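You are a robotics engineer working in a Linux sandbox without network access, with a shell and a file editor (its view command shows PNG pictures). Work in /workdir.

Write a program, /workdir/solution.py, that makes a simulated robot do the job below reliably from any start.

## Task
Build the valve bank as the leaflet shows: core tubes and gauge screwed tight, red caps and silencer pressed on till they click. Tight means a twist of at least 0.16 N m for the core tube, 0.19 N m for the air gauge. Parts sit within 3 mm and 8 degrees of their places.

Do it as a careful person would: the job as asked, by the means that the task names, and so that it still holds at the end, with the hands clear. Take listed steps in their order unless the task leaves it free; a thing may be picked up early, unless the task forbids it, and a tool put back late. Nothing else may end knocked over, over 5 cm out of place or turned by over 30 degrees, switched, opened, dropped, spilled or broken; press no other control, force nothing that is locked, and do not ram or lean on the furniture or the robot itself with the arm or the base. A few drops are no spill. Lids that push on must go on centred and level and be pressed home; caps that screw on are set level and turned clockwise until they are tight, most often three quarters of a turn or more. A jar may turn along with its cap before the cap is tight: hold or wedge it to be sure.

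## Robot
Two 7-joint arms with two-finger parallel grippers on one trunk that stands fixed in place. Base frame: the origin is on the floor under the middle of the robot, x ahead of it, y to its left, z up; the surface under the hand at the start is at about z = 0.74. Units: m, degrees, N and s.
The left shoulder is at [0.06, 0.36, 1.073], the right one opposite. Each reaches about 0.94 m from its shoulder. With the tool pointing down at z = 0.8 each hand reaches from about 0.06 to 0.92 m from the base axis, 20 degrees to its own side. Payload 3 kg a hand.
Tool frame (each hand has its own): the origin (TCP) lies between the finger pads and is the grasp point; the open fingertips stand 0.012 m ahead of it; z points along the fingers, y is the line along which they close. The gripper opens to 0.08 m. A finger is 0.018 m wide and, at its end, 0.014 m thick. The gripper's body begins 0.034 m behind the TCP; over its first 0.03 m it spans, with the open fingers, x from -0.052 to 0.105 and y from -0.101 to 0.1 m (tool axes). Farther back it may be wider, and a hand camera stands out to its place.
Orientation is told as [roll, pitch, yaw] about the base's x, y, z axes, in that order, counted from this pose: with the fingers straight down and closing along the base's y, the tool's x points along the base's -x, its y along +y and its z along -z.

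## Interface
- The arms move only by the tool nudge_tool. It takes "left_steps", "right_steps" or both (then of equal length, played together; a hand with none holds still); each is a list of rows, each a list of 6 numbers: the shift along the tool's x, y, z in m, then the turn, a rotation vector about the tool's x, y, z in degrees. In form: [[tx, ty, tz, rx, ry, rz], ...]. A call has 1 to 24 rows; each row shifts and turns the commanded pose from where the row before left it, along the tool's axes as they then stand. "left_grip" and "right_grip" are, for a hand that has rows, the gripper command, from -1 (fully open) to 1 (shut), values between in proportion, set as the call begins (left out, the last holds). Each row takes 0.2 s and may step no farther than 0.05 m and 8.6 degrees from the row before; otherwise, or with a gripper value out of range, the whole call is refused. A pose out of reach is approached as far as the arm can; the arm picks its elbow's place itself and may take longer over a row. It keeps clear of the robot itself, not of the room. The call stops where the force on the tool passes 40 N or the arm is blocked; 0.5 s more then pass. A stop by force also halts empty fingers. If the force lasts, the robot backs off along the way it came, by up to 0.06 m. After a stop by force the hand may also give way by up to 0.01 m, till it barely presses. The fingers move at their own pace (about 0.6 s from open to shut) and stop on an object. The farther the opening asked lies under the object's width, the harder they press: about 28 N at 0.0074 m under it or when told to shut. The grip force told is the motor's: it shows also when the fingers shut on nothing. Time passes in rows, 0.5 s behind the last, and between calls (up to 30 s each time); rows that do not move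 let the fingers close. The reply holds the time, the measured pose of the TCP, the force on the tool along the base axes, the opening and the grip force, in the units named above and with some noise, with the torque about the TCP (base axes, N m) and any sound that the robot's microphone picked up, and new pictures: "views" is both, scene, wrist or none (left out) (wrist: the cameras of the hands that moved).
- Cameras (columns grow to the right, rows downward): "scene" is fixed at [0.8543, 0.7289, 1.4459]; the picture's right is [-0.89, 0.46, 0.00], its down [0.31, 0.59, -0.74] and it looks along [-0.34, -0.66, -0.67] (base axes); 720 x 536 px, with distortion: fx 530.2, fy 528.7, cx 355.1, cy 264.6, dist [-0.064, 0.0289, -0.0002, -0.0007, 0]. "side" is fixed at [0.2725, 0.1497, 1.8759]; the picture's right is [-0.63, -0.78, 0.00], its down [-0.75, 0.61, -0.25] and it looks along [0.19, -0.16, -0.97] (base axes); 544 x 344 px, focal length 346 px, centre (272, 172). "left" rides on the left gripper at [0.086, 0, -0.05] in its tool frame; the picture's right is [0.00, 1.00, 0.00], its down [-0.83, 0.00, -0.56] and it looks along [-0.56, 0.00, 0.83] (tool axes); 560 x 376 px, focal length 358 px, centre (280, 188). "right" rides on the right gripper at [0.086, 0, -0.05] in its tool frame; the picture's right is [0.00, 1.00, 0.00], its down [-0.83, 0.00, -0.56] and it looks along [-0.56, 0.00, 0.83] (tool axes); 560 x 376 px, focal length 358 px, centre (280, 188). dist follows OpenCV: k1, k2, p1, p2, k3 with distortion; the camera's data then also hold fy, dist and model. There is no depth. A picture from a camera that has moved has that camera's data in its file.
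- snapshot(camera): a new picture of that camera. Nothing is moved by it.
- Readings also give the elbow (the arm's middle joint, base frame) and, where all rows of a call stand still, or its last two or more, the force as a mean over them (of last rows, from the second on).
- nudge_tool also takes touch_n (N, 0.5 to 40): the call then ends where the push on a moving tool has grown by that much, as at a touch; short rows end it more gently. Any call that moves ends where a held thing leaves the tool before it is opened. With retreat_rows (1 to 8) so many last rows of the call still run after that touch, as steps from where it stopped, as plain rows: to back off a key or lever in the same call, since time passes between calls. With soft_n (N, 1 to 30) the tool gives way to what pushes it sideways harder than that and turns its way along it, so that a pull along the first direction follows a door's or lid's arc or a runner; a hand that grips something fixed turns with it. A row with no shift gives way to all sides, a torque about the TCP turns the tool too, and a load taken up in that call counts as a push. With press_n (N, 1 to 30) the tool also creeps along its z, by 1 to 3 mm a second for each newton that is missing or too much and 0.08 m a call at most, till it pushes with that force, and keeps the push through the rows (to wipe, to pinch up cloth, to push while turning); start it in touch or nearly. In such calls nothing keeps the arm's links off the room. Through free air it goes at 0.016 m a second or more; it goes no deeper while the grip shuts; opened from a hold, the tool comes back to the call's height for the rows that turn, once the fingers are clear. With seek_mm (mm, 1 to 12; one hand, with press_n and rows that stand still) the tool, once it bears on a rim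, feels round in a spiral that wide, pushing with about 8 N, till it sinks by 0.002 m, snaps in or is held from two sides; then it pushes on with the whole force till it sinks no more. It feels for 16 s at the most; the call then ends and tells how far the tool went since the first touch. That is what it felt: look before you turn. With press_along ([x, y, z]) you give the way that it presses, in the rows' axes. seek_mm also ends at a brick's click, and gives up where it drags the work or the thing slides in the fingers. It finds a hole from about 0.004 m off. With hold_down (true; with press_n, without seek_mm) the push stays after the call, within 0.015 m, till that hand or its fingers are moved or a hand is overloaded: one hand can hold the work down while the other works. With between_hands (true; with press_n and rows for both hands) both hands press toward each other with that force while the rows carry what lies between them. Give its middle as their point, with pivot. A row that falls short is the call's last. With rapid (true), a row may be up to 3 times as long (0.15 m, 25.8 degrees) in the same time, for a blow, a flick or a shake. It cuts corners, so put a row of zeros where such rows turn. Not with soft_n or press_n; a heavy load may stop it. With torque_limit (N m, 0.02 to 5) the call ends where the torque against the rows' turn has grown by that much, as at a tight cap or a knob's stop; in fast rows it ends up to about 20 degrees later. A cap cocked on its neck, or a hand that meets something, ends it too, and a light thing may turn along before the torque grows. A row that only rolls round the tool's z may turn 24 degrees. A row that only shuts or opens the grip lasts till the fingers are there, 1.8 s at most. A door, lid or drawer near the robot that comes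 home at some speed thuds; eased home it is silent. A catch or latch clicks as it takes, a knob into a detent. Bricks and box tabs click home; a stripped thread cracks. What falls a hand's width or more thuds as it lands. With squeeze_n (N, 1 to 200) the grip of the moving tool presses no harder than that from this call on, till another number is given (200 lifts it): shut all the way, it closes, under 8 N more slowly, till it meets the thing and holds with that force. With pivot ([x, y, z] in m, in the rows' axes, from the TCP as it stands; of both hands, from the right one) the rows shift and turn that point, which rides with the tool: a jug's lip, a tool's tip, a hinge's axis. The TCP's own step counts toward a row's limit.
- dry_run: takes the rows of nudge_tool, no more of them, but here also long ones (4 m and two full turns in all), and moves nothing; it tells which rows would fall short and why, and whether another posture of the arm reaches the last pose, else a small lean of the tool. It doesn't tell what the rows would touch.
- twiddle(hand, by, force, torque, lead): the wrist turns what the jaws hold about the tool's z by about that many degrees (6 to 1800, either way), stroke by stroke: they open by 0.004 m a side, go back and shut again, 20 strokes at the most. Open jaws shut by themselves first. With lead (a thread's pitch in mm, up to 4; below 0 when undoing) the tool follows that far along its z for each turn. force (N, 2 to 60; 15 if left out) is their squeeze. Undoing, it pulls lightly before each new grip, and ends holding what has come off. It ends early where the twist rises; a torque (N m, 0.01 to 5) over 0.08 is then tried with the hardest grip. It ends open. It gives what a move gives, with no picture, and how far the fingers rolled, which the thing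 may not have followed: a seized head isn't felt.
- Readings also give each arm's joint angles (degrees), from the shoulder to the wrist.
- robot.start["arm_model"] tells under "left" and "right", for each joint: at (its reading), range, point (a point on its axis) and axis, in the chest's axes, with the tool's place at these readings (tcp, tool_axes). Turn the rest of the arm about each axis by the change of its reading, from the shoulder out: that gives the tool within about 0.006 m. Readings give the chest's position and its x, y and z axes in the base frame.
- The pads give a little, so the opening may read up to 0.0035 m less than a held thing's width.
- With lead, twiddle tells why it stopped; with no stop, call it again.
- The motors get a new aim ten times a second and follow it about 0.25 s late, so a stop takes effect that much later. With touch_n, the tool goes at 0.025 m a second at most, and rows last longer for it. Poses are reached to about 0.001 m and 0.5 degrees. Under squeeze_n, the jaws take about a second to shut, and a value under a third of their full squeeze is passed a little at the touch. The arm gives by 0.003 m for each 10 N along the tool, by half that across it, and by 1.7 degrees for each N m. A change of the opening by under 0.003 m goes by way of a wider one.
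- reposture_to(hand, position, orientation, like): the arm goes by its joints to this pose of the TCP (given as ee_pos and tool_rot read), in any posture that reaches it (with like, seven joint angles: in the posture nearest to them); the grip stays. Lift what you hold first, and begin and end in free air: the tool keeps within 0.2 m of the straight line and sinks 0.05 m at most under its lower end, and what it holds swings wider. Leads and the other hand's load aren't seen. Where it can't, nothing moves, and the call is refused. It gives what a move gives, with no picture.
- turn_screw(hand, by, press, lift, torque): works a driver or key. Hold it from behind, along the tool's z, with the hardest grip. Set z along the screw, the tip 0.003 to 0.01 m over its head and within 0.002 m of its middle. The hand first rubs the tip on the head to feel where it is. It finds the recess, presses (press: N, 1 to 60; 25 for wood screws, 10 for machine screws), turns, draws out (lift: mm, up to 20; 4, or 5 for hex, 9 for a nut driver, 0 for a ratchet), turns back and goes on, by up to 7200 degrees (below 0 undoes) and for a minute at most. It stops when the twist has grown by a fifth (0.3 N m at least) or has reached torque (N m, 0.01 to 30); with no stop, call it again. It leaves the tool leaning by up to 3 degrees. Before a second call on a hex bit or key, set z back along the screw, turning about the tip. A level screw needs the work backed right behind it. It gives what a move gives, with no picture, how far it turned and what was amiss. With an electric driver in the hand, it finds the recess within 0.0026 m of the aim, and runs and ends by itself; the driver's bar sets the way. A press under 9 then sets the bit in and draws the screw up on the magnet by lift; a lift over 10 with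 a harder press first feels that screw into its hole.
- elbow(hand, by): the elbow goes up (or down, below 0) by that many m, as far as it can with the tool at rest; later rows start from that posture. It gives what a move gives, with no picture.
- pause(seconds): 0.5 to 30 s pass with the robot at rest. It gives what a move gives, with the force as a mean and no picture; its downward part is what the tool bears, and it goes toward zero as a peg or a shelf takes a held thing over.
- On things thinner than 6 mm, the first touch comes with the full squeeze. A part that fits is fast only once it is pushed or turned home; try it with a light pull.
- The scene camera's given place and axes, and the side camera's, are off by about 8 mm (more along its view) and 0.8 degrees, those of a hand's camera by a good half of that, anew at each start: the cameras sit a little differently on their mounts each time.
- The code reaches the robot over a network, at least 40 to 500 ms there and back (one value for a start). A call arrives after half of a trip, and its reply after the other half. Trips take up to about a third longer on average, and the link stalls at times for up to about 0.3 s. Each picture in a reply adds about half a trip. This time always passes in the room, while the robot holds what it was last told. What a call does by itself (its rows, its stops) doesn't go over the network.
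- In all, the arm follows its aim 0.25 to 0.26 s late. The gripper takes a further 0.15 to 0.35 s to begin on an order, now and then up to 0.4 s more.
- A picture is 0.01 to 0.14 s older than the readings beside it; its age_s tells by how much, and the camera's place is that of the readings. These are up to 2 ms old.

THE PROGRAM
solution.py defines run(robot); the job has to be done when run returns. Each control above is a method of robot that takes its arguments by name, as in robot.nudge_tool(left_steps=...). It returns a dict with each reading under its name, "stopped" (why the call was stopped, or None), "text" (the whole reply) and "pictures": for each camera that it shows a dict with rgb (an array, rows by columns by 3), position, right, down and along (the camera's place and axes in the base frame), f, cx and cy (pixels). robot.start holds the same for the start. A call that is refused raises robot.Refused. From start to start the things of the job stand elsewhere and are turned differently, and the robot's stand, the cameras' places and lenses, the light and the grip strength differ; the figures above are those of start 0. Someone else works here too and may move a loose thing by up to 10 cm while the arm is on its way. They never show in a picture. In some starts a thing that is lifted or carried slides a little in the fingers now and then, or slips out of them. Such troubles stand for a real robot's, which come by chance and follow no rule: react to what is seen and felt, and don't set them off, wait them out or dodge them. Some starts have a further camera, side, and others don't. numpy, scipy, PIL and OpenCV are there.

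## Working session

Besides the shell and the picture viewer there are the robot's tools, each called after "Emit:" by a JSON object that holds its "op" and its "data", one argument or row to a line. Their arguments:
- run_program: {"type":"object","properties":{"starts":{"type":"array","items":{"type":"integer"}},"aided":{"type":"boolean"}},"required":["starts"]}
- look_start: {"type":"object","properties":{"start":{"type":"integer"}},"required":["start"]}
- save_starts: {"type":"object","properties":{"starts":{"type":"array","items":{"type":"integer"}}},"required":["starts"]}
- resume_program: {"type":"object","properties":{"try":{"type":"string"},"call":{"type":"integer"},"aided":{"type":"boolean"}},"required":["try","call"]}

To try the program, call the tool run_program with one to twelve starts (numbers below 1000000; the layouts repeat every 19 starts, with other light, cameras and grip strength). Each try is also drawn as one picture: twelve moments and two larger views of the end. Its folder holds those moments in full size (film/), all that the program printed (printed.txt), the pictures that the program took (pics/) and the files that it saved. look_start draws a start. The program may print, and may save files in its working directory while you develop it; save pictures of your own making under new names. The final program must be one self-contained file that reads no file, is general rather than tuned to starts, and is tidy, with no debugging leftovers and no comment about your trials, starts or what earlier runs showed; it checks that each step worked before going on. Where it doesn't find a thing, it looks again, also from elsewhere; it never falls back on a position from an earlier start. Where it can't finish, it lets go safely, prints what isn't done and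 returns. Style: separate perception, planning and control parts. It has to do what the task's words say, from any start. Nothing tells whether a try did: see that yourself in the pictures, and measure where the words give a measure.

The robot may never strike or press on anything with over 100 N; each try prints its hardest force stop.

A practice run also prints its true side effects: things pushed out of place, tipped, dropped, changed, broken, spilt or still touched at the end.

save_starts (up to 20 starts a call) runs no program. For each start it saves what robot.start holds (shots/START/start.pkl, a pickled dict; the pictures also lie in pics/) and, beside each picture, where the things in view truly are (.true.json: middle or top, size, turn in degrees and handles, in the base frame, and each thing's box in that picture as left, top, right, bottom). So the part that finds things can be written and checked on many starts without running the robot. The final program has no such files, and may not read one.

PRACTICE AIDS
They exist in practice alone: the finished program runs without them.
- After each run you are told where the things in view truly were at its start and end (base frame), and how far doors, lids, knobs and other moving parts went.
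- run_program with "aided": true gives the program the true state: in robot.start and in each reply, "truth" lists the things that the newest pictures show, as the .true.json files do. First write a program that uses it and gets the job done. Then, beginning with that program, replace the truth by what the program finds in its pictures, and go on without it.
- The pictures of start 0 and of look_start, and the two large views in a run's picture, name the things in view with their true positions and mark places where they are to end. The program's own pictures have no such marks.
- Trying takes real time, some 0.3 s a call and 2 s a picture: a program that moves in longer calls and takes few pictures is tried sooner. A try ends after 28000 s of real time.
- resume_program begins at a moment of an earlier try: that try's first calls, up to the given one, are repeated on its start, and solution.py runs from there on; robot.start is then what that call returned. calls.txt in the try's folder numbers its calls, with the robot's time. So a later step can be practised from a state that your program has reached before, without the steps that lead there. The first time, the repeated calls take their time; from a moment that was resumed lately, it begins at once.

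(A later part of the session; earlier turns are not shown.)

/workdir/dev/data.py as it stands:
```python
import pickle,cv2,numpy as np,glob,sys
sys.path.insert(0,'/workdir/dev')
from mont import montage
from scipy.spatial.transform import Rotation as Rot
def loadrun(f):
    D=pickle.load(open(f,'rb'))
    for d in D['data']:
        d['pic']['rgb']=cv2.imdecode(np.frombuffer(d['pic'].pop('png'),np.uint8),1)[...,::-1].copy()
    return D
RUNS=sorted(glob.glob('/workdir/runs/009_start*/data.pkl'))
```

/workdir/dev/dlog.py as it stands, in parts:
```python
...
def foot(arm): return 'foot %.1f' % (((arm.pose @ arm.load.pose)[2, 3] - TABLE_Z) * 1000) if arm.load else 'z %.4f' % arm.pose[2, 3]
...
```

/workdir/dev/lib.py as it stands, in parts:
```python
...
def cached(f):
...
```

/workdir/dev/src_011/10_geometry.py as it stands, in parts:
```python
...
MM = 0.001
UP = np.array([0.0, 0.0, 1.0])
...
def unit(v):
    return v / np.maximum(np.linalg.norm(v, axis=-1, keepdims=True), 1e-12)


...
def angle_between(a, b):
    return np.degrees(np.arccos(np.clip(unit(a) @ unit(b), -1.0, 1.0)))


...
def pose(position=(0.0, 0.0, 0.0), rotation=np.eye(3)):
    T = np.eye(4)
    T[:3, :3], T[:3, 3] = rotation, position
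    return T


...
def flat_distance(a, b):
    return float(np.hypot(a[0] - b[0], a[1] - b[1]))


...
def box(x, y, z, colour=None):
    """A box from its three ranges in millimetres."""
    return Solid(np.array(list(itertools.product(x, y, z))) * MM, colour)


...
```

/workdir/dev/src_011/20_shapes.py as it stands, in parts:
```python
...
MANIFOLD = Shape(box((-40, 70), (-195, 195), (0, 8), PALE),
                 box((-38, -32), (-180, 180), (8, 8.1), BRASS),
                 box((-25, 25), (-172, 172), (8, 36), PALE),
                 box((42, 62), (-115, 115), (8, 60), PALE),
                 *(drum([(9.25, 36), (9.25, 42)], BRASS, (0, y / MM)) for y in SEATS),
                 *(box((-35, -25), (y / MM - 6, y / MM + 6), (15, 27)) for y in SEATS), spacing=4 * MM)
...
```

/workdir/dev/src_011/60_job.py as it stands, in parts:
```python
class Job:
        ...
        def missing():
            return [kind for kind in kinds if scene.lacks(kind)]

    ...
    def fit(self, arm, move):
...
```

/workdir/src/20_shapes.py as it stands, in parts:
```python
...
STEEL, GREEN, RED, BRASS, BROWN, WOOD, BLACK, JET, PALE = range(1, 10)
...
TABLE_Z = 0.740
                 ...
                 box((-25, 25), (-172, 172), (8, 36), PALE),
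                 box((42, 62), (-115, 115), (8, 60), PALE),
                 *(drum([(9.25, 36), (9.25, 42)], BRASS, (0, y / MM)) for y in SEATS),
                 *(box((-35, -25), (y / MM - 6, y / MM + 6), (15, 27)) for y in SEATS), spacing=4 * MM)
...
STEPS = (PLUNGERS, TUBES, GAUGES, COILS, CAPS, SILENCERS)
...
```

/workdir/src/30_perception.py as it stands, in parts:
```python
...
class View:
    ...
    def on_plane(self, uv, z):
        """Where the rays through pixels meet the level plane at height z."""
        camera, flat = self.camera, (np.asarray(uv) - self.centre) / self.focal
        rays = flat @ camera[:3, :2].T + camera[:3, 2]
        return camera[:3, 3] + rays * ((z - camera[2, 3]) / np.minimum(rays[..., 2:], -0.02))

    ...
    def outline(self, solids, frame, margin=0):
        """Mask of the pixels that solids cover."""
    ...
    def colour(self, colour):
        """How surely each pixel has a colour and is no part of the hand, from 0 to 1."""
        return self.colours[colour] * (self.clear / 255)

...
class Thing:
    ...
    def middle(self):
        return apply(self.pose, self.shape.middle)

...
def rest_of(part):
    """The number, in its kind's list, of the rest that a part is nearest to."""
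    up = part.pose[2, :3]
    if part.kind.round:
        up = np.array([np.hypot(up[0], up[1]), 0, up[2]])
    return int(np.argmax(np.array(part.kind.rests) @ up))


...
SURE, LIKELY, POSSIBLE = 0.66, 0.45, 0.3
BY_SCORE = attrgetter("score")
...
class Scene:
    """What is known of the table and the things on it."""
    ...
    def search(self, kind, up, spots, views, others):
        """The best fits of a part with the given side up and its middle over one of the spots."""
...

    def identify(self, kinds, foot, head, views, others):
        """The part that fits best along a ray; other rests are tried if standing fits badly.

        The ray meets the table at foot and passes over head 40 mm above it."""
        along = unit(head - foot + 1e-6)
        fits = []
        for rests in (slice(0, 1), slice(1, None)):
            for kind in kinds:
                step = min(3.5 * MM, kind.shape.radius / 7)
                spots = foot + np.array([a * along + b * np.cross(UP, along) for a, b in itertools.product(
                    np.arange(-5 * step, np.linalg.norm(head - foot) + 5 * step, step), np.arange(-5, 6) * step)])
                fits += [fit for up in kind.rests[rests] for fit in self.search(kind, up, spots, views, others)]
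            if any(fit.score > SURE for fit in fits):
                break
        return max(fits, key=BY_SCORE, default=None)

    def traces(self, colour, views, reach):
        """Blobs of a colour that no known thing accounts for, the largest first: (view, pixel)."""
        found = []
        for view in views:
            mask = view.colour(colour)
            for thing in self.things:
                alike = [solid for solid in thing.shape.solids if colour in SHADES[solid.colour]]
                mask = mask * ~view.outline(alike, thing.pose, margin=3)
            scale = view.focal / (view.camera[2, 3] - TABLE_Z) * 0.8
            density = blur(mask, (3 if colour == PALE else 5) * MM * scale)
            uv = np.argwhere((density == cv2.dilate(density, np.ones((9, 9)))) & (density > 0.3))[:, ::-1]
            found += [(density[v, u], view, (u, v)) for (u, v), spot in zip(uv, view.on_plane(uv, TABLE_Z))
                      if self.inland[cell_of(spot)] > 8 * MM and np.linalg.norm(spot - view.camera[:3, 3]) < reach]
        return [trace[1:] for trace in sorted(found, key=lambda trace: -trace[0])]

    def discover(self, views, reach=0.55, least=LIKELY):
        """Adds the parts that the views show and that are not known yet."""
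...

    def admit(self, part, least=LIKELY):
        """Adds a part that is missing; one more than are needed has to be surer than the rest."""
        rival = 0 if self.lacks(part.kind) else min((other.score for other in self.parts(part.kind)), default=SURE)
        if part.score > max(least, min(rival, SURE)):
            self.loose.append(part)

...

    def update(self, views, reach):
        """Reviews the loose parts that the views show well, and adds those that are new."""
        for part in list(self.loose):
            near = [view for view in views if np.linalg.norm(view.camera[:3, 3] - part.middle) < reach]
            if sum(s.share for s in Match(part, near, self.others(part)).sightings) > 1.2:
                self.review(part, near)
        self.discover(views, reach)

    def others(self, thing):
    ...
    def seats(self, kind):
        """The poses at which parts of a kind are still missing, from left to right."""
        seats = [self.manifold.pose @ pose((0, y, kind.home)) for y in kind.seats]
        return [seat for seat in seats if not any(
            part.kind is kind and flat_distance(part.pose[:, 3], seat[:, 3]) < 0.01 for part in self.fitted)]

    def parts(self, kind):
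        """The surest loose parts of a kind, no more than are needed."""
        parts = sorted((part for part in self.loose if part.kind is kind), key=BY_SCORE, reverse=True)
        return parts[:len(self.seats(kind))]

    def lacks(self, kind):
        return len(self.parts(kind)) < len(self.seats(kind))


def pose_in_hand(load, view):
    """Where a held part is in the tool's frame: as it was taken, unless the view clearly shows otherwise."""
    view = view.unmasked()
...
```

```bash
cd /workdir; cat dev/dlog.py; cat dev/t4.py; cat dev/rv.py; cat dev/p1.py; cat dev/lib.py; cat dev/sl.sh; ls runs 2>/dev/null | tail; ls
```

```text
# ---------------- development logging ----------------
import pickle, time, traceback, functools
LOG = open('log.txt', 'w'); CALLS = open('replies.txt', 'w'); DATA = open('views.pkl', 'wb'); JOB = []; NV = [0]; NC = [0]
def log(*a):
    t = JOB[0].rig.reply['time_s'] if JOB else 0
    print('%4.0f #%d' % (t, NC[0]), *a, file=LOG, flush=True)
def f3(v, n=4): return '(' + ' '.join(f'{x:.{n}f}' for x in v) + ')'
def ypr(T):
    y, p, r = Rotation.from_matrix(T[:3, :3] @ FINGERS_DOWN).as_euler('ZYX', degrees=True)
    return '%.3f %.3f %.3f y%d p%d' % (*T[:3, 3], round(y), round(p))
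def desc(p): return '%s%s t%d s%.2f' % (p.kind.name, f3(p.middle), angle_between(p.pose[:3, 2], UP), p.score)
TN = {'plunger': 'valve plunger', 'core tube': 'core tube', 'coil': 'valve coil', 'cap': 'coil cap', 'air gauge': 'air gauge', 'silencer': 'exhaust silencer'}
def true_of(kind, xyz):
    L = [t for t in JOB[0].rig.reply.get('truth') or [] if t['name'] == TN[kind.name] and np.linalg.norm(np.subtract(t['centre'], xyz)) < 0.15]
    if not L: return ''
    t = min(L, key=lambda t: np.linalg.norm(np.subtract(t['centre'], xyz)))
    return 'TRUE d=%s tilt %s yaw %s' % (f3((np.array(t['centre']) - xyz) * 1000, 1), t['tilt'], t['yaw'])
_ask = Rig.ask
def ask(self, tool, **kw):
    r = _ask(self, tool, **kw); NC[0] += 1
    h = 'left' if 'left_steps' in kw else 'right'
    opts = {k: v for k, v in kw.items() if not k.endswith('steps')}
    extra = ' | '.join(x[:260] for x in r['text'].split('\n') if not x.startswith(('left_', 'right_', 'chest', 'time_s')) and 'allow a turn' not in x)
    if tool == 'dry_run':
        print(NC[0], 'dry', h, {k: v for k, v in r.items() if k not in ('text', 'truth', 'pictures') and not k.startswith(('left_', 'right_', 'chest'))}, extra, file=CALLS, flush=True)
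        if 'short' in r['text']: log('  veto', extra[:200])
    else:
        print(NC[0], f"t={r['time_s']:.1f} {h} n={len(kw[h+'_steps'])} {opts} p={r[h+'_ee_pos']} r={r[h+'_tool_rot']} F={r[h+'_ft_force']} T={r[h+'_ft_torque']} gap={r[h+'_finger_gap']} gf={r[h+'_grip_force']} el={r[h+'_elbow'][2]} q={r[h+'_joint angles']}".replace(', ', ' '), extra, file=CALLS, flush=True)
        if 'heard' in r['text'] and 'snap' not in r['text']: log('  HEARD', [x for x in r['text'].split('\n') if 'heard' in x])
        if r['stopped'] and not any(w in r['stopped'] for w in ('as was asked', 'amount asked', 'it sank')): log('  STOP', r['stopped'][:200])
        if r[h + '_elbow'][2] < 0.95: log('  LOW ELBOW', r[h + '_elbow'])
    return r
Rig.ask = ask
_look = Arm.look
def look(self):
    v = _look(self); r = self.rig.reply; p = dict(r['pictures'][self.name]); p['png'] = cv2.imencode('.png', p.pop('rgb')[..., ::-1])[1].tobytes()
    sc = JOB[0].scene; dump = lambda L: [(t.kind.name, t.pose, t.score) for t in L]
    pickle.dump(dict(n=NV[0], hand=self.name, pic=p, tcp=r[self.name + '_ee_pos'], gap=self.gap, truth=r.get('truth'), mount=self.calibration.mount, gain=self.calibration.gain,
                     load=self.load and dump([self.load])[0], loose=sc and dump(sc.loose), fitted=sc and dump(sc.fitted), manifold=sc and sc.manifold.pose), DATA); DATA.flush()
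    v.n = NV[0]; NV[0] += 1
    return v
Arm.look = look
def after(owner, name, say):
    f = getattr(owner, name) if owner else globals()[name]
    @functools.wraps(f)
    def g(*a, **k):
        t = time.process_time(); c = NC[0]
        try: r = f(*a, **k)
        except Trouble as e:
            if not getattr(e, 'told', 0): log('  TROUBLE in', name, e); e.told = 1
            raise
        m = say(r, *a, **k)
        if m: log(m, ('cpu %.0f' % (time.process_time() - t)) if time.process_time() - t > 6 else '')
        return r
    setattr(owner, name, g) if owner else globals().__setitem__(name, g)
def foot(arm): return 'foot %.1f' % (((arm.pose @ arm.load.pose)[2, 3] - TABLE_Z) * 1000) if arm.load else 'z %.4f' % arm.pose[2, 3]
after(None, 'calibrate', lambda r, *a: 'manifold %s %.2f err %.2f' % (f3(r[0][:2, 3]), heading(r[0][:, 0]), r[1]))
after(Job, 'survey', lambda r, s: 'survey: ' + ' '.join('%s %d' % (k.name, sum(p.kind is k for p in s.scene.loose)) for k in STEPS) + ' blocks %d leaflets %d odd: ' % (len(s.scene.blocks), len(s.scene.leaflets)) + '; '.join(desc(p) for p in s.scene.loose if rest_of(p)))
after(Job, 'choose', lambda m, s, k: 'MOVE %s %s [%s] o%.3f -> [%s] %s c%.1f' % (desc(m.part), m.hand.name, ypr(m.pick), m.opening, ypr(m.place), 'seat' if m.seated else 'TABLE', m.cost))
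after(Job, 'aim', lambda r, s, arm, m: '  aim v%d %s s%.2f %s %s' % (NV[0] - 1, ('corr ' + f3((r.pick - m.pick)[:2, 3] * 1000, 1)) if r else 'REPLAN ' + (desc(m.part) if m.part in s.scene.loose else 'GONE'), m.part.score, true_of(m.part.kind, m.part.middle), ''))
_pih = pose_in_hand
def pose_in_hand(load, view):
    r = _pih(load, view); d, w = difference(load.pose, r); th = Thing(load.shape, view.tool @ r)
    log('  hand v%d' % view.n, 'SLID %s %s' % (f3(d * 1000, 1), f3(w, 0)) if np.abs(d).max() > 0 else '', 's%.2f' % own_score(th, [view], []), 'gap', view.gap, true_of(load.kind, th.middle))
    return r
after(Job, 'take', lambda *a: None); after(Job, 'carry', lambda *a: None); after(Job, 'fit', lambda *a: None); after(Job, 'advance', lambda *a: None)
after(Job, 'insert', lambda r, s, arm, m: '  in ' + foot(arm) + ' ' + true_of(m.part.kind, apply(m.result, m.part.shape.middle)))
after(Arm, 'push', lambda r, arm, force, *a, **k: '  push %d%s %s %s' % (force, ' SEEK' if k else '', foot(arm), 'snap' if 'snap' in arm.rig.reply['text'] else ''))
after(Job, 'run_down', lambda r, s, arm, k, seat: '  run_down ' + true_of(k, apply(seat, k.shape.middle)))
after(Job, 'tighten', lambda r, s, arm, k, seat: '  tighten %s z %.4f ' % (r, arm.pose[2, 3]) + true_of(k, apply(seat, k.shape.middle)))
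after(Job, 'set_down', lambda r, s, arm, res, o: '  set ' + desc(s.scene.loose[-1]) + ' ' + true_of(s.scene.loose[-1].kind, s.scene.loose[-1].middle))
after(Scene, 'comb', lambda r, s, k, up, v: '  comb %s %s lacks %s' % (k.name, f3(up, 1), s.lacks(k)))
after(Scene, 'update', lambda r, s, v, reach: '  update v%d lacks %s' % (v[-1].n, [k.name for k in STEPS if s.lacks(k)]))
_disc = Scene.discover
def discover(self, views, *a, **k):
    n = len(self.loose); _disc(self, views, *a, **k)
    if n:
        for p in self.loose[n:]: log('  NEW', desc(p), true_of(p.kind, p.middle))
Scene.discover = discover
_init = Job.__init__
def init(self, robot): _init(self, robot); JOB.append(self)
Job.__init__ = init
_Sinit = Scene.__init__
def sinit(self, *a):
    _Sinit(self, *a); pickle.dump((self.manifold.pose, self.inland.astype(np.float16), self.far_edge, self.heights.astype(np.float32), [t.pose for t in self.leaflets], [t.pose for t in self.blocks]), open('scene.pkl', 'wb'))
Scene.__init__ = sinit
_run = run
def run(robot):
    try: _run(robot)
    except Exception: log(traceback.format_exc()); print('CRASH')
    log('END cpu %.0f' % time.process_time())
exec(open('/workdir/dev/lib.py').read())
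import time
NAME={'valve plunger':'plunger','core tube':'core tube','valve coil':'coil','coil cap':'cap','air gauge':'air gauge','exhaust silencer':'silencer'}
fails=[]
def DEBUG(colour,spot,part):
    if not part or part.score<=LIKELY: fails.append((colour,spot[:2].round(2).tolist(),part and round(float(part.score),2)))
def tilt(p): return round(angle_between(p.pose[:3,2],UP))
if __name__=='__main__':
  for k in map(int,sys.argv[1:]):
    f=RUNS[k]; D,V,cal,M=cached(f); W=[v for v in V if v.tag!='close']; t=time.time(); fails.clear()
    sc=Scene(M,[v for v in W if v.tag=='survey']); t1=time.time()-t; sc.discover(W)
    for kd in STEPS:
        if sc.lacks(kd): t2=time.time(); sc.comb(kd,kd.rests[:1],W); print('comb',kd.name,round(time.time()-t2))
    print(f[-20:-9],round(t1,1),round(time.time()-t,1),'far',round(sc.far_edge,3),[(apply(inverse(M),b.pose[:3,3])[:2].round(3).tolist(),round(wrap(heading(b.pose[:,0]))),round(float(b.score),2)) for b in sc.leaflets+sc.blocks])
    truth=list(V[0].truth); out={}
    for p in sc.loose:
        m=[t for t in truth if NAME[t['name']]==p.kind.name and flat_distance(t['centre'],p.middle)<0.01]
        if m: truth.remove(m[0]); out.setdefault(p.kind.name,[]).append('%.2f/%.1f'%(p.score,flat_distance(m[0]['centre'],p.middle)*1000)+('t%d'%tilt(p) if tilt(p) else ''))
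        else: out.setdefault(p.kind.name,[]).append('?%.2f@%s t%d'%(p.score,p.middle.round(3),tilt(p)))
    print('  ',out['plunger'],[x for k in out if k!='plunger' for x in out[k] if '?0' in x or 't' in x[3:] and x[0]!='?']); print('   missed',[(t['name'],t['centre']) for t in truth]); import resource; print('   MB',resource.getrusage(0).ru_maxrss//1024,len(sc.loose))
    pickle.dump([(p.kind.name,p.pose) for p in sc.loose],open(f.replace('data.pkl','found.pkl'),'wb'))
exec(open('/workdir/dev/lib.py').read())
KN={k.name:k for k in STEPS}
def records(run):
    f=open(f'/workdir/runs/{run}/views.pkl','rb'); L=[]
    while True:
        try: L.append(pickle.load(f))
        except EOFError: return L
def view_of(d):
    p=dict(d['pic']); p['rgb']=cv2.imdecode(np.frombuffer(p.pop('png'),np.uint8),1)[...,::-1].copy()
    v=View(p,d['tcp'],d['gap'],Calibration(d['mount'],d['gain'])); v.truth=d['truth']; return v
def thing(t): return Thing(KN[t[0]].shape,t[1],KN[t[0]],t[2])
def scene_at(run,d):
    M,inl,far,hs,L,B=pickle.load(open(f'/workdir/runs/{run}/scene.pkl','rb')); sc=Scene.__new__(Scene); sc.manifold=Thing(MANIFOLD,M); sc.inland,sc.far_edge,sc.heights=inl.astype(np.float32),far,hs.astype(float)
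    sc.leaflets=[Thing(LEAFLET,p) for p in L]; sc.blocks=[Thing(BLOCK,p) for p in B]; sc.fitted=[thing(t) for t in d['fitted']]; sc.loose=[thing(t) for t in d['loose']]; return sc
def desc(p): return '%s%s t%d s%.2f'%(p.kind.name,p.middle.round(4),angle_between(p.pose[:3,2],UP),p.score)
def sheet(ims,cols,f='/workdir/view/a.png'):
    h=max(i.shape[0] for i in ims); w=max(i.shape[1] for i in ims); S=np.zeros((h*-(-len(ims)//cols),w*cols,3),np.uint8)
    for k,i in enumerate(ims): S[k//cols*h:k//cols*h+i.shape[0],k%cols*w:k%cols*w+i.shape[1]]=i
    cv2.imwrite(f,S)
if __name__=='__main__':
    R=records(sys.argv[1]); ims=[bgr(view_of(R[int(n)])) for n in sys.argv[2:]]; sheet(ims,min(2,len(ims)))
exec(open('/workdir/dev/lib.py').read())
import time
KN={k.name:k for k in STEPS}; KN['gauge']=GAUGES
def scene_of(k):
    f=RUNS[k]; c=f.replace('data.pkl','scene.pkl')
    if not os.path.exists(c):
        D,V,cal,M=cached(f); sc=Scene(M,[v for v in V if v.tag=='survey']); pickle.dump((M,sc.inland,sc.far_edge,sc.heights,[t.pose for t in sc.leaflets],[t.pose for t in sc.blocks]),open(c,'wb'))
    M,inl,far,hs,L,B=pickle.load(open(c,'rb')); sc=Scene.__new__(Scene); sc.manifold=Thing(MANIFOLD,M); sc.inland,sc.far_edge,sc.heights=inl,far,hs
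    sc.leaflets=[Thing(LEAFLET,p) for p in L]; sc.blocks=[Thing(BLOCK,p) for p in B]; sc.fitted=[]
    sc.loose=[Thing(KN[n].shape,P,KN[n],1) for n,P in pickle.load(open(f.replace('data','found'),'rb'))]
    return sc
def ypr(T):
    R=T[:3,:3]@FINGERS_DOWN; y,p,r=Rotation.from_matrix(R).as_euler('ZYX',degrees=True); return '%.3f %.3f %.3f y%d p%d'%(*T[:3,3],round(y),round(p))
def simulate(sc,verbose=False):
    t0=time.time(); at={h:h.parked for h in HANDS}; n=0
    for kind in STEPS:
        for i in range(12):
            if not sc.seats(kind): break
            t=time.time(); m=next(next_moves(sc,kind),None); dt=time.time()-t
            if m is None: print('  STUCK',kind.name,[p.middle.round(3) for p in sc.parts(kind)],round(dt)); return
            ob=Obstacles(sc); r1=ob.route(m.hand,at[m.hand],backed(m.pick,HOVER),m.opening); sc.loose.remove(m.part)
            load=Thing(m.part.shape,inverse(m.pick)@m.part.pose,m.part.kind)
            r2=Obstacles(sc).route(m.hand,m.pick,shifted(m.place,(0.02+(kind.mouth-kind.home)*m.seated)*UP),m.width,load); at[m.hand]=backed(m.place,HOVER); n+=1
            if verbose or not m.seated or m.cost>5 or dt>8 or m.width>0.05 or not r1 or not r2: print('  ',m.part.kind.name,rest_of(m.part),m.hand.name,ypr(m.pick),m.opening,'->',ypr(m.place),m.release,m.seated,'c%.1f t%.1f'%(m.cost,dt),r1 and (len(r1),round(r1[0][2,3],2)),r2 and (len(r2),round(r2[0][2,3],2)))
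            if m.seated: sc.fitted.append(Thing(kind.shape,m.result,kind))
            else: sc.loose.append(settled(sc,Thing(m.part.shape,m.result,m.part.kind,1)))
    print('  moves',n,'time',round(time.time()-t0))
def settled(sc,part):
    up=np.array(part.kind.rests[rest_of(part)],float); now=part.pose[2,:3]
    if part.kind.round: up=turn(z=heading(now))@up
    return replace(part,pose=sc.resting(part.kind,swing(part.pose[:3,:3]@up,UP)@part.pose[:3,:3],part.middle[None])[0])
if __name__=='__main__':
    for k in map(int,sys.argv[1:]): print(RUNS[k][-16:-9]); simulate(scene_of(k))
import sys,glob; sys.path.insert(0,'/workdir/dev')
from data import *
for _f in sorted(glob.glob('/workdir/src/[1-4]*.py')): exec(compile(open(_f).read(),_f,'exec'))
def views_of(D):
    cal={'left':Calibration(),'right':Calibration()}; V=[]
    for d in D['data']:
        h=d['hand']; v=View(d['pic'],d['read'][h+'_ee_pos'],d['read'][h+'_finger_gap'],cal[h]); v.tag=d['tag']; v.hand=h; v.truth=d['truth']; V.append(v)
    return V,cal
def prepared(f):
    D=loadrun(f); V,cal=views_of(D)
    M=find_manifold([v for v in V if v.tag=='survey'])
    M,err=calibrate([v for v in V if v.tag!='close'],M)
    return D,V,cal,M,err
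def bgr(v): return np.ascontiguousarray(np.clip(v.rgb,0,255).astype(np.uint8)[...,::-1])
import os,pickle
def cached(f):
    D=loadrun(f); V,cal=views_of(D); c=f.replace('data.pkl','cal.pkl')
    if os.path.exists(c):
        M,m=pickle.load(open(c,'rb'))
        for h in cal: cal[h].mount=m[h]
    else:
        M,err=calibrate([v for v in V if v.tag!='close'],find_manifold([v for v in V if v.tag=='survey']))
        pickle.dump((M,{h:cal[h].mount for h in cal}),open(c,'wb'))
    return D,V,cal,M
SH={'valve plunger':'PLUNGER','core tube':'TUBE','valve coil':'COIL','coil cap':'CAP','air gauge':'GAUGE','exhaust silencer':'SILENCER'}
def true_thing(t):
    c=np.array(t['centre']); R=np.eye(3); 
    if t['name']=='valve coil':
        R=turn(z=t['yaw']+90); c=c-R[:,0]*0.0225
    return Thing(globals()[SH[t['name']]],pose([c[0],c[1],t['foot_top_z'][0]],R))
def draw(im,v,th,col=(0,255,255),s=1,o=(0,0),others=()):
    S=Sighting(th,v,others)
    if len(S.lines):
        for u in (v.project(S.lines,th.pose)[0]+0.5-o)*s-0.5: cv2.circle(im,tuple(np.round(u*16).astype(int).tolist()),10,col,-1,cv2.LINE_AA,4)
def crop(v,th,size=110,s=3,col=(255,0,255)):
    c=v.project(th.middle[None])[0][0]; o=np.clip(np.round(c-size/2).astype(int),0,[560-size,376-size])
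    im=cv2.resize(bgr(v)[o[1]:o[1]+size,o[0]:o[0]+size],None,fx=s,fy=s,interpolation=cv2.INTER_CUBIC); draw(im,v,th,col,s,o); return im
XY=np.eye(6)[[0,1]]; XYA=np.eye(6)[[0,1,5]]
# short log: only what is unusual
for r in "$@"; do echo "== $r"; grep -E 'survey|TABLE|REPLAN|TROUBLE|STOP|HEARD|SEEK|NEW|comb|veto|ELBOW|False|Trace|Error|END|p-?[1-9]|SLID \(.*[2-9]\.[0-9]\)' /workdir/runs/$r/log.txt | cut -c1-${W:-170}; done
009_start29
009_start32
009_start34
009_start36
009_start37
010_start19
010_start37
011_start19
011_start29
011_start37
__pycache__
dev
pics
runs
shots
solution.py
src
start0
view
```

View /workdir/start0/pics/000_scene.png

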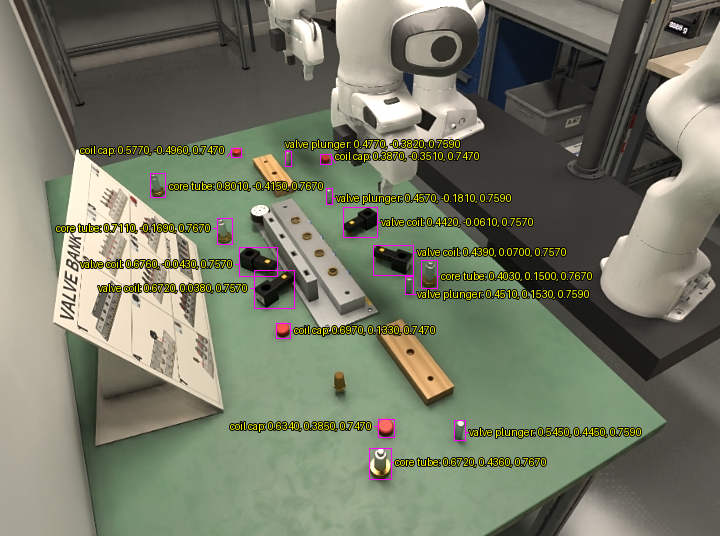

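```bash
cd /workdir && python - <<'E'
import re
p='src/30_perception.py'; s=open(p).read()
s=s.replace("""            mask = view.colour(colour)
            for thing in self.things:
""","""            mask = view.colour(colour)
            if colour == JET:       # the manifold's grooves look black too; there only a full patch counts
                mask[view.outline(MANIFOLD.solids, self.manifold.pose, margin=3)] *= 0.37
            for thing in self.things:
""")
open(p,'w').write(s)
p='dev/t4.py'; s=open(p).read()
open(p,'w').write(s)
E
(timeout 550 python dev/t4.py 0 1 2 3 > /tmp/a.txt 2>&1 &  timeout 550 python dev/t4.py 4 5 6 7 8 > /tmp/b.txt 2>&1; wait); cat /tmp/a.txt /tmp/b.txt | cut -c1-260
```

```text
009_start19 3.6 134.1 far 1.044 [([0.241, 0.053], -9, 0.8), ([-0.035, 0.32], 0, 1.03), ([-0.035, -0.32], 0, 1.06)]
   ['0.69/0.9', '0.88/0.4', '0.60/0.3', '0.52/0.8'] ['?0.54@[ 0.669 -0.074  0.756] t0', '?0.75@[0.663 0.29  0.762] t0']
   missed [('valve coil', [0.676, -0.043, 0.757])]
   MB 300 18
009_start21 2.3 26.4 far 1.044 [([0.224, 0.045], -10, 0.82), ([-0.035, 0.32], 0, 1.02), ([-0.035, -0.32], 0, 1.04)]
   ['0.71/1.0', '0.76/0.7', '0.78/0.5', '0.77/1.7'] ['?0.82@[0.679 0.151 0.762] t0']
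   missed []
   MB 317 18
009_start24 2.1 67.7 far 1.042 [([0.23, -0.066], -10, 0.79), ([-0.035, 0.32], 0, 0.98), ([-0.035, -0.32], 0, 1.07)]
   ['0.53/0.9', '0.72/0.7', '0.63/1.1', '0.60/0.4'] ['?0.79@[0.726 0.186 0.762] t0']
   missed []
   MB 320 18
009_start27 2.2 31.1 far 1.042 [([0.221, 0.005], 5, 0.74), ([-0.035, 0.32], -1, 1.06), ([-0.035, -0.32], 0, 1.08)]
   ['0.79/0.5', '0.86/0.4', '0.78/1.1', '0.50/0.8'] ['?0.77@[0.724 0.216 0.762] t0']
   missed []
   MB 338 18
009_start29 3.7 31.0 far 1.122 [([0.239, 0.103], 1, 0.91), ([-0.035, 0.32], 0, 1.09), ([-0.16, -0.225], 1, 1.06)]
   ['0.74/0.6', '0.75/0.4', '0.56/0.6', '0.55/0.8'] ['?0.88@[ 0.453 -0.11   0.76 ] t90', '?0.76@[0.687 0.492 0.762] t0']
   missed []
   MB 308 18
009_start32 2.1 28.2 far 1.092 [([0.218, -0.068], 0, 0.9), ([-0.035, 0.321], 0, 1.07), ([-0.035, -0.319], 0, 1.09)]
   ['0.66/0.5', '0.57/1.9t90', '0.75/0.9', '0.63/1.4'] ['?0.72@[0.836 0.486 0.762] t0']
   missed []
   MB 316 18
009_start34 1.8 17.6 far 1.042 [([0.232, 0.061], 8, 0.88), ([-0.035, 0.32], 0, 1.07), ([-0.034, -0.32], 0, 1.03)]
   ['0.71/0.7', '0.67/0.9', '0.72/0.3', '0.65/0.3'] ['?0.94@[ 0.636 -0.43   0.759] t0', '?0.78@[0.679 0.076 0.762] t0']
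   missed []
   MB 320 18
comb plunger 12
009_start36 2.3 172.6 far 1.126 [([0.249, -0.051], 6, 0.86), ([-0.035, 0.32], 0, 1.01), ([-0.035, -0.32], 0, 1.02)]
   ['0.69/0.4', '0.56/0.8', '0.58/0.8'] ['?0.63@[0.771 0.36  0.762] t0']
   missed [('valve plunger', [0.566, -0.286, 0.759])]
   MB 334 17
009_start37 2.2 29.5 far 1.042 [([0.242, 0.056], 5, 0.75), ([-0.008, -0.323], -1, 1.06), ([-0.035, 0.32], 0, 1.1)]
   ['0.65/0.4', '0.55/0.2', '0.68/0.7', '0.60/2.0'] ['0.52/1.8t180', '?0.75@[0.668 0.104 0.762] t0']
   missed []
   MB 334 18
```

```bash
cd /workdir && cat > dev/t5.py <<'E'
exec(open('/workdir/dev/lib.py').read())
import time
_id=Scene.identify
def ident(self,kinds,foot,head,views,others):
    t=time.time(); r=_id(self,kinds,foot,head,views,others)
    print('  ',kinds[0].name,foot[:2].round(3),head[:2].round(3),r and (r.kind.name,r.middle.round(3).tolist(),round(angle_between(r.pose[:3,2],UP)),round(float(r.score),2)),round(time.time()-t,1),flush=True); return r
Scene.identify=ident
for k in map(int,sys.argv[1:]):
    D,V,cal,M=cached(RUNS[k]); W=[v for v in V if v.tag!='close']
    sc=Scene(M,[v for v in W if v.tag=='survey']); print(RUNS[k],M[:2,3]); sc.discover(W)
E
(timeout 550 python dev/t5.py 0 > /tmp/a.txt 2>&1 &  timeout 550 python dev/t5.py 7 > /tmp/b.txt 2>&1; wait); cat /tmp/a.txt /tmp/b.txt | cut -c1-130
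```

```text
/workdir/runs/009_start19/data.pkl [ 0.56815666 -0.01998992]
   air gauge [ 0.411 -0.069] [ 0.436 -0.087] ('coil', [0.442, -0.061, 0.756], 0, 0.88) 5.0
   air gauge [0.433 0.088] [0.445 0.06 ] ('coil', [0.44, 0.069, 0.756], 0, 0.83) 2.2
   air gauge [0.687 0.053] [0.666 0.015] ('coil', [0.672, 0.038, 0.756], 0, 0.88) 2.0
   air gauge [ 0.689 -0.069] [ 0.665 -0.076] ('coil', [0.669, -0.074, 0.756], 0, 0.54) 15.8
   air gauge [ 0.675 -0.035] [ 0.656 -0.059] ('coil', [0.676, -0.043, 0.756], 0, 0.52) 20.0
   air gauge [ 0.689 -0.027] [ 0.668 -0.051] ('coil', [0.676, -0.043, 0.756], 0, 0.51) 18.7
   air gauge [ 0.664 -0.025] [0.648 0.001] ('coil', [0.676, -0.043, 0.756], 0, 0.53) 21.2
   air gauge [ 0.656 -0.171] [ 0.615 -0.151] ('air gauge', [0.626, -0.169, 0.767], 0, 1.05) 2.3
   air gauge [ 0.687 -0.014] [ 0.652 -0.016] ('coil', [0.676, -0.043, 0.755], 90, 0.22) 14.7
   air gauge [ 0.614 -0.07 ] [ 0.596 -0.07 ] None 11.9
   air gauge [ 0.614 -0.05 ] [ 0.596 -0.054] None 11.0
   cap [0.636 0.388] [0.624 0.358] ('cap', [0.634, 0.384, 0.747], 0, 0.93) 0.1
   cap [ 0.391 -0.355] [ 0.372 -0.329] ('cap', [0.388, -0.351, 0.747], 0, 1.01) 0.1
   cap [0.701 0.132] [0.68  0.135] ('cap', [0.697, 0.132, 0.747], 0, 0.98) 0.3
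   cap [ 0.584 -0.498] [ 0.579 -0.494] ('cap', [0.578, -0.497, 0.747], 0, 0.97) 0.1
   core tube [0.672 0.276] [0.655 0.302] ('silencer', [0.663, 0.29, 0.762], 0, 0.75) 0.2
   core tube [0.668 0.437] [0.651 0.442] ('core tube', [0.672, 0.435, 0.767], 0, 0.76) 0.1
   core tube [0.396 0.148] [0.44  0.122] ('core tube', [0.403, 0.15, 0.767], 0, 0.81) 0.3
   core tube [ 0.803 -0.413] [ 0.769 -0.379] ('core tube', [0.801, -0.415, 0.767], 0, 0.8) 0.1
   core tube [ 0.706 -0.169] [ 0.686 -0.167] ('core tube', [0.711, -0.169, 0.767], 0, 0.82) 0.5
   core tube [ 0.677 -0.013] [ 0.66 -0.03] None 5.2
   core tube [ 0.677 -0.013] [ 0.66 -0.03] None 5.2
   plunger [0.458 0.172] [0.45  0.151] ('plunger', [0.451, 0.152, 0.759], 0, 0.69) 0.2
   plunger [ 0.466 -0.205] [ 0.457 -0.178] ('plunger', [0.457, -0.181, 0.759], 0, 0.88) 0.1
   plunger [ 0.508 -0.37 ] [ 0.475 -0.383] ('plunger', [0.477, -0.382, 0.759], 0, 0.6) 0.5
   plunger [0.585 0.44 ] [0.541 0.445] ('plunger', [0.544, 0.445, 0.759], 0, 0.52) 0.6
   plunger [ 0.52  -0.086] [ 0.527 -0.101] None 1.3
   plunger [ 0.523 -0.042] [ 0.515 -0.038] None 1.3
   plunger [ 0.522 -0.084] [ 0.514 -0.073] None 1.0
   plunger [ 0.597 -0.431] [ 0.59  -0.436] None 0.6
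/workdir/runs/009_start36/data.pkl [ 0.66793796 -0.0195372 ]
   air gauge [ 0.808 -0.032] [ 0.785 -0.005] ('coil', [0.79, -0.03, 0.756], 0, 0.83) 4.2
   air gauge [0.81  0.223] [0.772 0.182] ('air gauge', [0.788, 0.216, 0.76], 90, 0.33) 15.5
   air gauge [ 0.774 -0.309] [ 0.744 -0.288] ('coil', [0.762, -0.305, 0.756], 0, 0.74) 3.6
   air gauge [0.802 0.226] [0.768 0.216] ('coil', [0.777, 0.224, 0.756], 0, 0.74) 2.6
   air gauge [ 0.569 -0.424] [ 0.527 -0.43 ] ('coil', [0.547, -0.419, 0.756], 0, 0.75) 1.1
   air gauge [ 0.661 -0.231] [ 0.654 -0.201] ('air gauge', [0.664, -0.226, 0.759], 0, 1.07) 2.7
   air gauge [ 0.714 -0.117] [ 0.697 -0.108] None 15.8
   air gauge [ 0.714 -0.097] [ 0.697 -0.092] None 14.7
   air gauge [ 0.714 -0.069] [ 0.697 -0.069] None 12.6
   air gauge [ 0.714 -0.039] [ 0.697 -0.044] None 11.1
   air gauge [0.713 0.04 ] [0.697 0.036] None 12.8
   air gauge [ 0.713 -0.008] [ 0.697 -0.003] None 9.2
   air gauge [0.713 0.056] [0.697 0.049] None 12.3
   air gauge [0.713 0.023] [0.697 0.022] None 10.8
   cap [0.499 0.069] [0.485 0.06 ] ('cap', [0.496, 0.067, 0.747], 0, 0.99) 0.2
   cap [0.698 0.343] [0.677 0.319] ('cap', [0.694, 0.339, 0.747], 0, 0.9) 0.2
   cap [ 0.706 -0.568] [ 0.685 -0.555] ('cap', [0.703, -0.565, 0.747], 0, 0.84) 0.1
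   cap [ 0.852 -0.144] [ 0.812 -0.185] ('cap', [0.845, -0.151, 0.747], 0, 0.96) 0.2
   core tube [0.788 0.376] [0.757 0.347] ('silencer', [0.771, 0.36, 0.762], 0, 0.63) 3.2
   core tube [0.693 0.454] [0.674 0.456] ('core tube', [0.697, 0.456, 0.767], 0, 0.73) 0.1
   core tube [ 0.7   -0.494] [ 0.68  -0.491] ('core tube', [0.705, -0.493, 0.767], 0, 0.77) 0.1
   core tube [ 0.895 -0.344] [ 0.85 -0.36] ('core tube', [0.894, -0.343, 0.767], 0, 0.78) 0.2
   core tube [0.894 0.398] [0.849 0.407] ('core tube', [0.893, 0.398, 0.767], 0, 0.62) 2.8
   plunger [ 0.597 -0.017] [ 0.6   -0.028] ('plunger', [0.599, -0.027, 0.759], 0, 0.69) 0.2
   plunger [0.85  0.436] [0.81  0.399] ('plunger', [0.813, 0.404, 0.759], 0, 0.56) 0.7
   plunger [ 0.609 -0.262] [ 0.562 -0.288] None 0.9
   plunger [ 0.609 -0.304] [ 0.562 -0.284] None 0.9
   plunger [ 0.606 -0.384] [ 0.598 -0.395] None 0.7
   plunger [0.872 0.347] [0.83  0.362] ('plunger', [0.833, 0.361, 0.759], 0, 0.58) 0.8
   plunger [ 0.606 -0.402] [ 0.598 -0.41 ] None 0.5
   plunger [ 0.607 -0.345] [ 0.598 -0.361] None 0.7
   plunger [0.607 0.37 ] [0.598 0.382] None 0.5
   plunger [ 0.608 -0.295] [ 0.599 -0.317] None 0.8
   plunger [ 0.62  -0.045] [ 0.613 -0.042] ('plunger', [0.64, -0.021, 0.754], 90, 0.2) 1.3
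   plunger [ 0.608 -0.322] [ 0.599 -0.341] None 0.8
   plunger [ 0.621 -0.085] [ 0.614 -0.076] None 1.0
   plunger [0.932 0.173] [0.882 0.119] None 2.0
   plunger [ 0.608 -0.279] [ 0.6   -0.303] None 0.7
   plunger [ 0.622 -0.03 ] [ 0.615 -0.029] ('plunger', [0.64, -0.012, 0.754], 90, 0.36) 1.6
   plunger [ 0.621 -0.069] [ 0.614 -0.062] None 1.2
   plunger [0.949 0.2  ] [0.902 0.137] ('plunger', [0.893, 0.122, 0.746], 90, 0.3) 2.2
   plunger [0.608 0.318] [0.599 0.337] None 0.7
   plunger [0.621 0.023] [0.614 0.016] None 1.4
   plunger [0.609 0.292] [0.6   0.315] None 0.6
   plunger [0.609 0.262] [0.6   0.288] None 0.9
   plunger [ 0.593 -0.431] [ 0.586 -0.436] None 0.5
   plunger [0.908 0.161] [0.868 0.104] None 1.7
   plunger [ 0.669 -0.352] [ 0.652 -0.367] None 0.7
   plunger [ 0.669 -0.372] [ 0.652 -0.384] None 0.7
   plunger [0.621 0.057] [0.614 0.044] None 1.4
   plunger [ 0.605 -0.091] [ 0.601 -0.081] None 0.9
   plunger [0.668 0.363] [0.651 0.376] None 0.7
   plunger [0.484 0.065] [0.472 0.057] None 0.9
   plunger [ 0.586 -0.34 ] [ 0.58  -0.356] None 0.7
```

```bash
cd /workdir && python - <<'E'
p='src/30_perception.py'; s=open(p).read()
s=s.replace("""            if colour == JET:       # the manifold's grooves look black too; there only a full patch counts
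                mask[view.outline(MANIFOLD.solids, self.manifold.pose, margin=3)] *= 0.37
""","""            if colour == JET:       # the manifold's shadows look black too; there only a full patch counts
                mask[view.outline(MANIFOLD.solids, self.manifold.pose, margin=3)] *= 0.4
""")
a=s.index("    def identify("); b=s.index("    def traces(")
s=s[:a]+'''    def identify(self, kinds, foot, head, views, others, thorough=True):
        """The part that fits best along a ray; if standing fits badly, a thorough search tries the other rests.

        The ray meets the table at foot and passes over head 40 mm above it."""
        along = unit(head - foot + 1e-6)
        fits = []
        for rests in (slice(0, 1), slice(1, None)):
            for kind in kinds:
                step = min(3.5 * MM, kind.shape.radius / 7)
                spots = foot + np.array([a * along + b * np.cross(UP, along) for a, b in itertools.product(
                    np.arange(-5 * step, np.linalg.norm(head - foot) + 5 * step, step), np.arange(-5, 6) * step)])
                fits += [fit for up in kind.rests[rests] for fit in self.search(kind, up, spots, views, others)]
            if not thorough or any(fit.score > SURE for fit in fits):
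                break
        return max(fits, key=BY_SCORE, default=None)

'''+s[b:]
a=s.index("    def discover("); b=s.index("    def admit(")
s=s[:a]+'''    def discover(self, views, reach=0.55, wanted=STEPS):
        """Adds the new parts that plainly stand in the views, then searches harder for wanted ones that are missing."""
        for thorough, colour in itertools.product((False, True), (JET, RED, BRASS, BROWN, PALE)):
            kinds = [kind for kind in STEPS if kind.telltale == colour or {kind.telltale, colour} == {BRASS, BROWN}]
            if thorough:
                kinds = [kind for kind in kinds if kind in wanted and self.lacks(kind)]
            tried = []
            for view, (u, v) in self.traces(colour, views, reach) if kinds else []:
                foot, head = (view.on_plane((u, v), TABLE_Z + z) * [1, 1, 0] for z in (0, 0.04))
                if any(flat_distance(foot + head, other) < 0.025 for other in tried) or any(
                        view.outline(part.shape.solids, part.pose, margin=2)[v, u] for part in self.loose
                        if part.kind in kinds and flat_distance(head, part.middle) < 0.1):
                    continue
                tried.append(foot + head)
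                part = self.identify(kinds, foot, head, views, self.things, thorough)
                if part and part.score > (LIKELY if thorough else SURE):
                    self.admit(part)
                if thorough and all(self.sure_of(kind) for kind in kinds):
                    break

'''+s[b:]
s=s.replace('''    def admit(self, part, least=LIKELY):''','''    def admit(self, part):''').replace("max(least, min(rival, SURE))","max(LIKELY, min(rival, SURE))")
s=s.replace('''    def update(self, views, reach):''','''    def update(self, views, reach, wanted):''').replace("        self.discover(views, reach)\n","        self.discover(views, reach, wanted)\n")
s=s.replace('''        return len(self.parts(kind)) < len(self.seats(kind))
''','''        return len(self.parts(kind)) < len(self.seats(kind))

    def sure_of(self, kind):
        return not self.lacks(kind) and all(part.score > SURE or rest_of(part) == 0 for part in self.parts(kind))
''')
open(p,'w').write(s)
p='src/20_shapes.py'; s=open(p).read()
s=s.replace("""                 box((42, 62), (-115, 115), (8, 60), PALE),
""","""                 box((25, 42), (-115, 115), (8, 24)),
                 box((42, 62), (-115, 115), (8, 60), PALE),
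""")
open(p,'w').write(s)
E
sed -i 's/def ident(self,kinds,foot,head,views,others):/def ident(self,kinds,foot,head,views,others,th=True):/; s/_id(self,kinds,foot,head,views,others)/_id(self,kinds,foot,head,views,others,th)/' dev/t5.py
(timeout 550 python dev/t4.py 0 1 2 3 > /tmp/a.txt 2>&1 &  timeout 550 python dev/t4.py 4 5 6 7 8 > /tmp/b.txt 2>&1; wait); cat /tmp/a.txt /tmp/b.txt | cut -c1-200 | grep -v MB
```

```text
009_start19 5.1 30.0 far 1.044 [([0.241, 0.053], -9, 0.8), ([-0.035, 0.32], 0, 1.03), ([-0.035, -0.32], 0, 1.06)]
   ['0.69/0.9', '0.88/0.4', '0.60/0.3', '0.52/0.8'] ['?0.75@[0.663 0.29  0.762] t0']
   missed []
009_start21 2.5 18.3 far 1.044 [([0.224, 0.045], -10, 0.82), ([-0.035, 0.32], 0, 1.02), ([-0.035, -0.32], 0, 1.04)]
   ['0.71/1.0', '0.76/0.7', '0.78/0.5', '0.77/1.7'] ['?0.82@[0.679 0.151 0.762] t0']
   missed []
009_start24 2.6 35.8 far 1.042 [([0.23, -0.066], -10, 0.79), ([-0.035, 0.32], 0, 0.98), ([-0.035, -0.32], 0, 1.07)]
   ['0.72/0.7', '0.53/0.9', '0.63/1.1', '0.60/0.4'] ['?0.79@[0.726 0.186 0.762] t0']
   missed []
009_start27 2.4 30.1 far 1.042 [([0.221, 0.005], 5, 0.74), ([-0.035, 0.32], -1, 1.06), ([-0.035, -0.32], 0, 1.08)]
   ['0.79/0.5', '0.86/0.4', '0.78/1.1', '0.61/0.3'] ['?0.77@[0.724 0.216 0.762] t0']
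   missed []
009_start29 5.1 36.7 far 1.122 [([0.239, 0.103], 1, 0.91), ([-0.035, 0.32], 0, 1.09), ([-0.16, -0.225], 1, 1.06)]
   ['0.74/0.6', '0.75/0.4', '0.56/0.6', '0.55/0.8'] ['?0.76@[0.687 0.492 0.762] t0', '?0.88@[ 0.453 -0.11   0.76 ] t90']
   missed []
009_start32 2.5 42.1 far 1.092 [([0.218, -0.068], 0, 0.9), ([-0.035, 0.321], 0, 1.07), ([-0.035, -0.319], 0, 1.09)]
   ['0.75/0.9', '0.66/0.5', '0.57/1.9t90', '0.63/1.4'] ['?0.72@[0.836 0.486 0.762] t0']
   missed []
009_start34 2.5 22.6 far 1.042 [([0.232, 0.061], 8, 0.88), ([-0.035, 0.32], 0, 1.07), ([-0.034, -0.32], 0, 1.03)]
   ['0.71/0.7', '0.67/0.9', '0.72/0.3', '0.65/0.3'] ['?0.94@[ 0.636 -0.43   0.759] t0', '?0.78@[0.679 0.076 0.762] t0']
   missed []
comb plunger 12
009_start36 3.0 82.6 far 1.126 [([0.249, -0.051], 6, 0.86), ([-0.035, 0.32], 0, 1.01), ([-0.035, -0.32], 0, 1.02)]
   ['0.69/0.4', '0.56/0.8', '0.58/0.8'] ['?0.63@[0.771 0.36  0.762] t0']
   missed [('valve plunger', [0.566, -0.286, 0.759])]
009_start37 2.6 24.7 far 1.042 [([0.242, 0.056], 5, 0.75), ([-0.008, -0.323], -1, 1.06), ([-0.035, 0.32], 0, 1.1)]
   ['0.68/0.7', '0.65/0.4', '0.55/0.2', '0.60/2.0'] ['0.52/1.8t180', '?0.75@[0.668 0.104 0.762] t0']
   missed []
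```

```bash
cd /workdir && grep -hE 'REPLAN|TROUBLE|NEW' runs/011_*/log.txt | cut -c1-170 | head -20; grep -E 'torque_limit' runs/011_start29/replies.txt | sed -E 's/ p=.*r=\[([^]]*)\].*q=\[[^]]*\]/ r=\1/' | cut -c1-210 | tail -22
```

```text
 660 #410   TROUBLE in carry the right arm was held up: stopped in row 8 (right hand): the held thing left the tool; the commanded pose is now the measured one
 916 #457   TROUBLE in run_down the air gauge is not on its seat
1287 #534   NEW plunger(0.9089 -0.0480 0.7458) t90 s0.52 
1374 #561   NEW plunger(0.9048 0.3265 0.7458) t90 s0.59 
1509 #598   TROUBLE in insert the air gauge has slid too far in the fingers
1536 #609   aim v88 REPLAN air gauge(0.5312 0.0071 0.7595) t89 s1.09 s1.09   
293 t=592.8 right n=11 {'torque_limit': 0.1 'squeeze_n': 24} r=0.2 0.1 -54.3 
303 t=608.2 right n=11 {'torque_limit': 0.1 'squeeze_n': 24} r=-0.1 0.1 -177.6 stopped in row 3 (right hand): the torque grew by the amount asked; the commanded pose is now the measured one
317 t=630.2 right n=24 {'torque_limit': 0.24} r=0.0 0.0 95.4 stopped in row 11 (right hand): the torque grew by the amount asked; the commanded pose is now the measured one
337 t=675.9 left n=11 {'torque_limit': 0.1 'squeeze_n': 24} r=-0.1 -0.1 164.0 
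344 t=689.0 left n=11 {'torque_limit': 0.1 'squeeze_n': 24} r=-0.1 0.0 163.3 
350 t=700.9 left n=11 {'torque_limit': 0.1 'squeeze_n': 24} r=0.0 0.1 163.4 
357 t=713.9 left n=11 {'torque_limit': 0.1 'squeeze_n': 24} r=-0.1 -0.1 163.2 
363 t=723.9 left n=11 {'torque_limit': 0.1 'squeeze_n': 24} r=0.0 0.2 31.1 stopped in row 3 (left hand): the torque grew by the amount asked; the commanded pose is now the measured one
372 t=740.4 left n=24 {'torque_limit': 0.24} r=0.0 0.2 -58.4 stopped in row 9 (left hand): the torque grew by the amount asked; the commanded pose is now the measured one
391 t=779.7 left n=11 {'torque_limit': 0.1 'squeeze_n': 24} r=-0.2 0.1 158.6 
397 t=791.6 left n=11 {'torque_limit': 0.1 'squeeze_n': 24} r=-0.1 0.0 158.3 
404 t=804.6 left n=11 {'torque_limit': 0.1 'squeeze_n': 24} r=0.1 0.1 158.5 
410 t=816.7 left n=11 {'torque_limit': 0.1 'squeeze_n': 24} r=0.1 -0.2 158.8 
416 t=826.8 left n=11 {'torque_limit': 0.1 'squeeze_n': 24} r=0.1 0.4 31.8 stopped in row 3 (left hand): the torque grew by the amount asked; the commanded pose is now the measured one
429 t=847.8 left n=23 {'torque_limit': 0.24} r=-0.2 0.0 -96.1 stopped in row 9 (left hand): the torque grew by the amount asked; the commanded pose is now the measured one
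635 t=1598.4 left n=11 {'torque_limit': 0.1 'squeeze_n': 24} r=0.0 0.1 146.4 
642 t=1612.5 left n=11 {'torque_limit': 0.1 'squeeze_n': 24} r=0.0 0.2 146.6 
649 t=1626.2 left n=11 {'torque_limit': 0.1 'squeeze_n': 24} r=-0.1 -0.1 146.7 
656 t=1640.0 left n=11 {'torque_limit': 0.1 'squeeze_n': 24} r=0.1 0.2 146.5 
662 t=1653.0 left n=11 {'torque_limit': 0.1 'squeeze_n': 24} r=0.0 0.0 146.3 
668 t=1665.3 left n=11 {'torque_limit': 0.1 'squeeze_n': 24} r=0.0 0.0 -74.8 stopped in row 7 (left hand): the torque grew by the amount asked; the commanded pose is now the measured one
679 t=1684.9 left n=24 {'torque_limit': 0.27} r=0.3 0.2 -71.7 stopped in row 8 (left hand): the torque grew by the amount asked; the commanded pose is now the measured one
```

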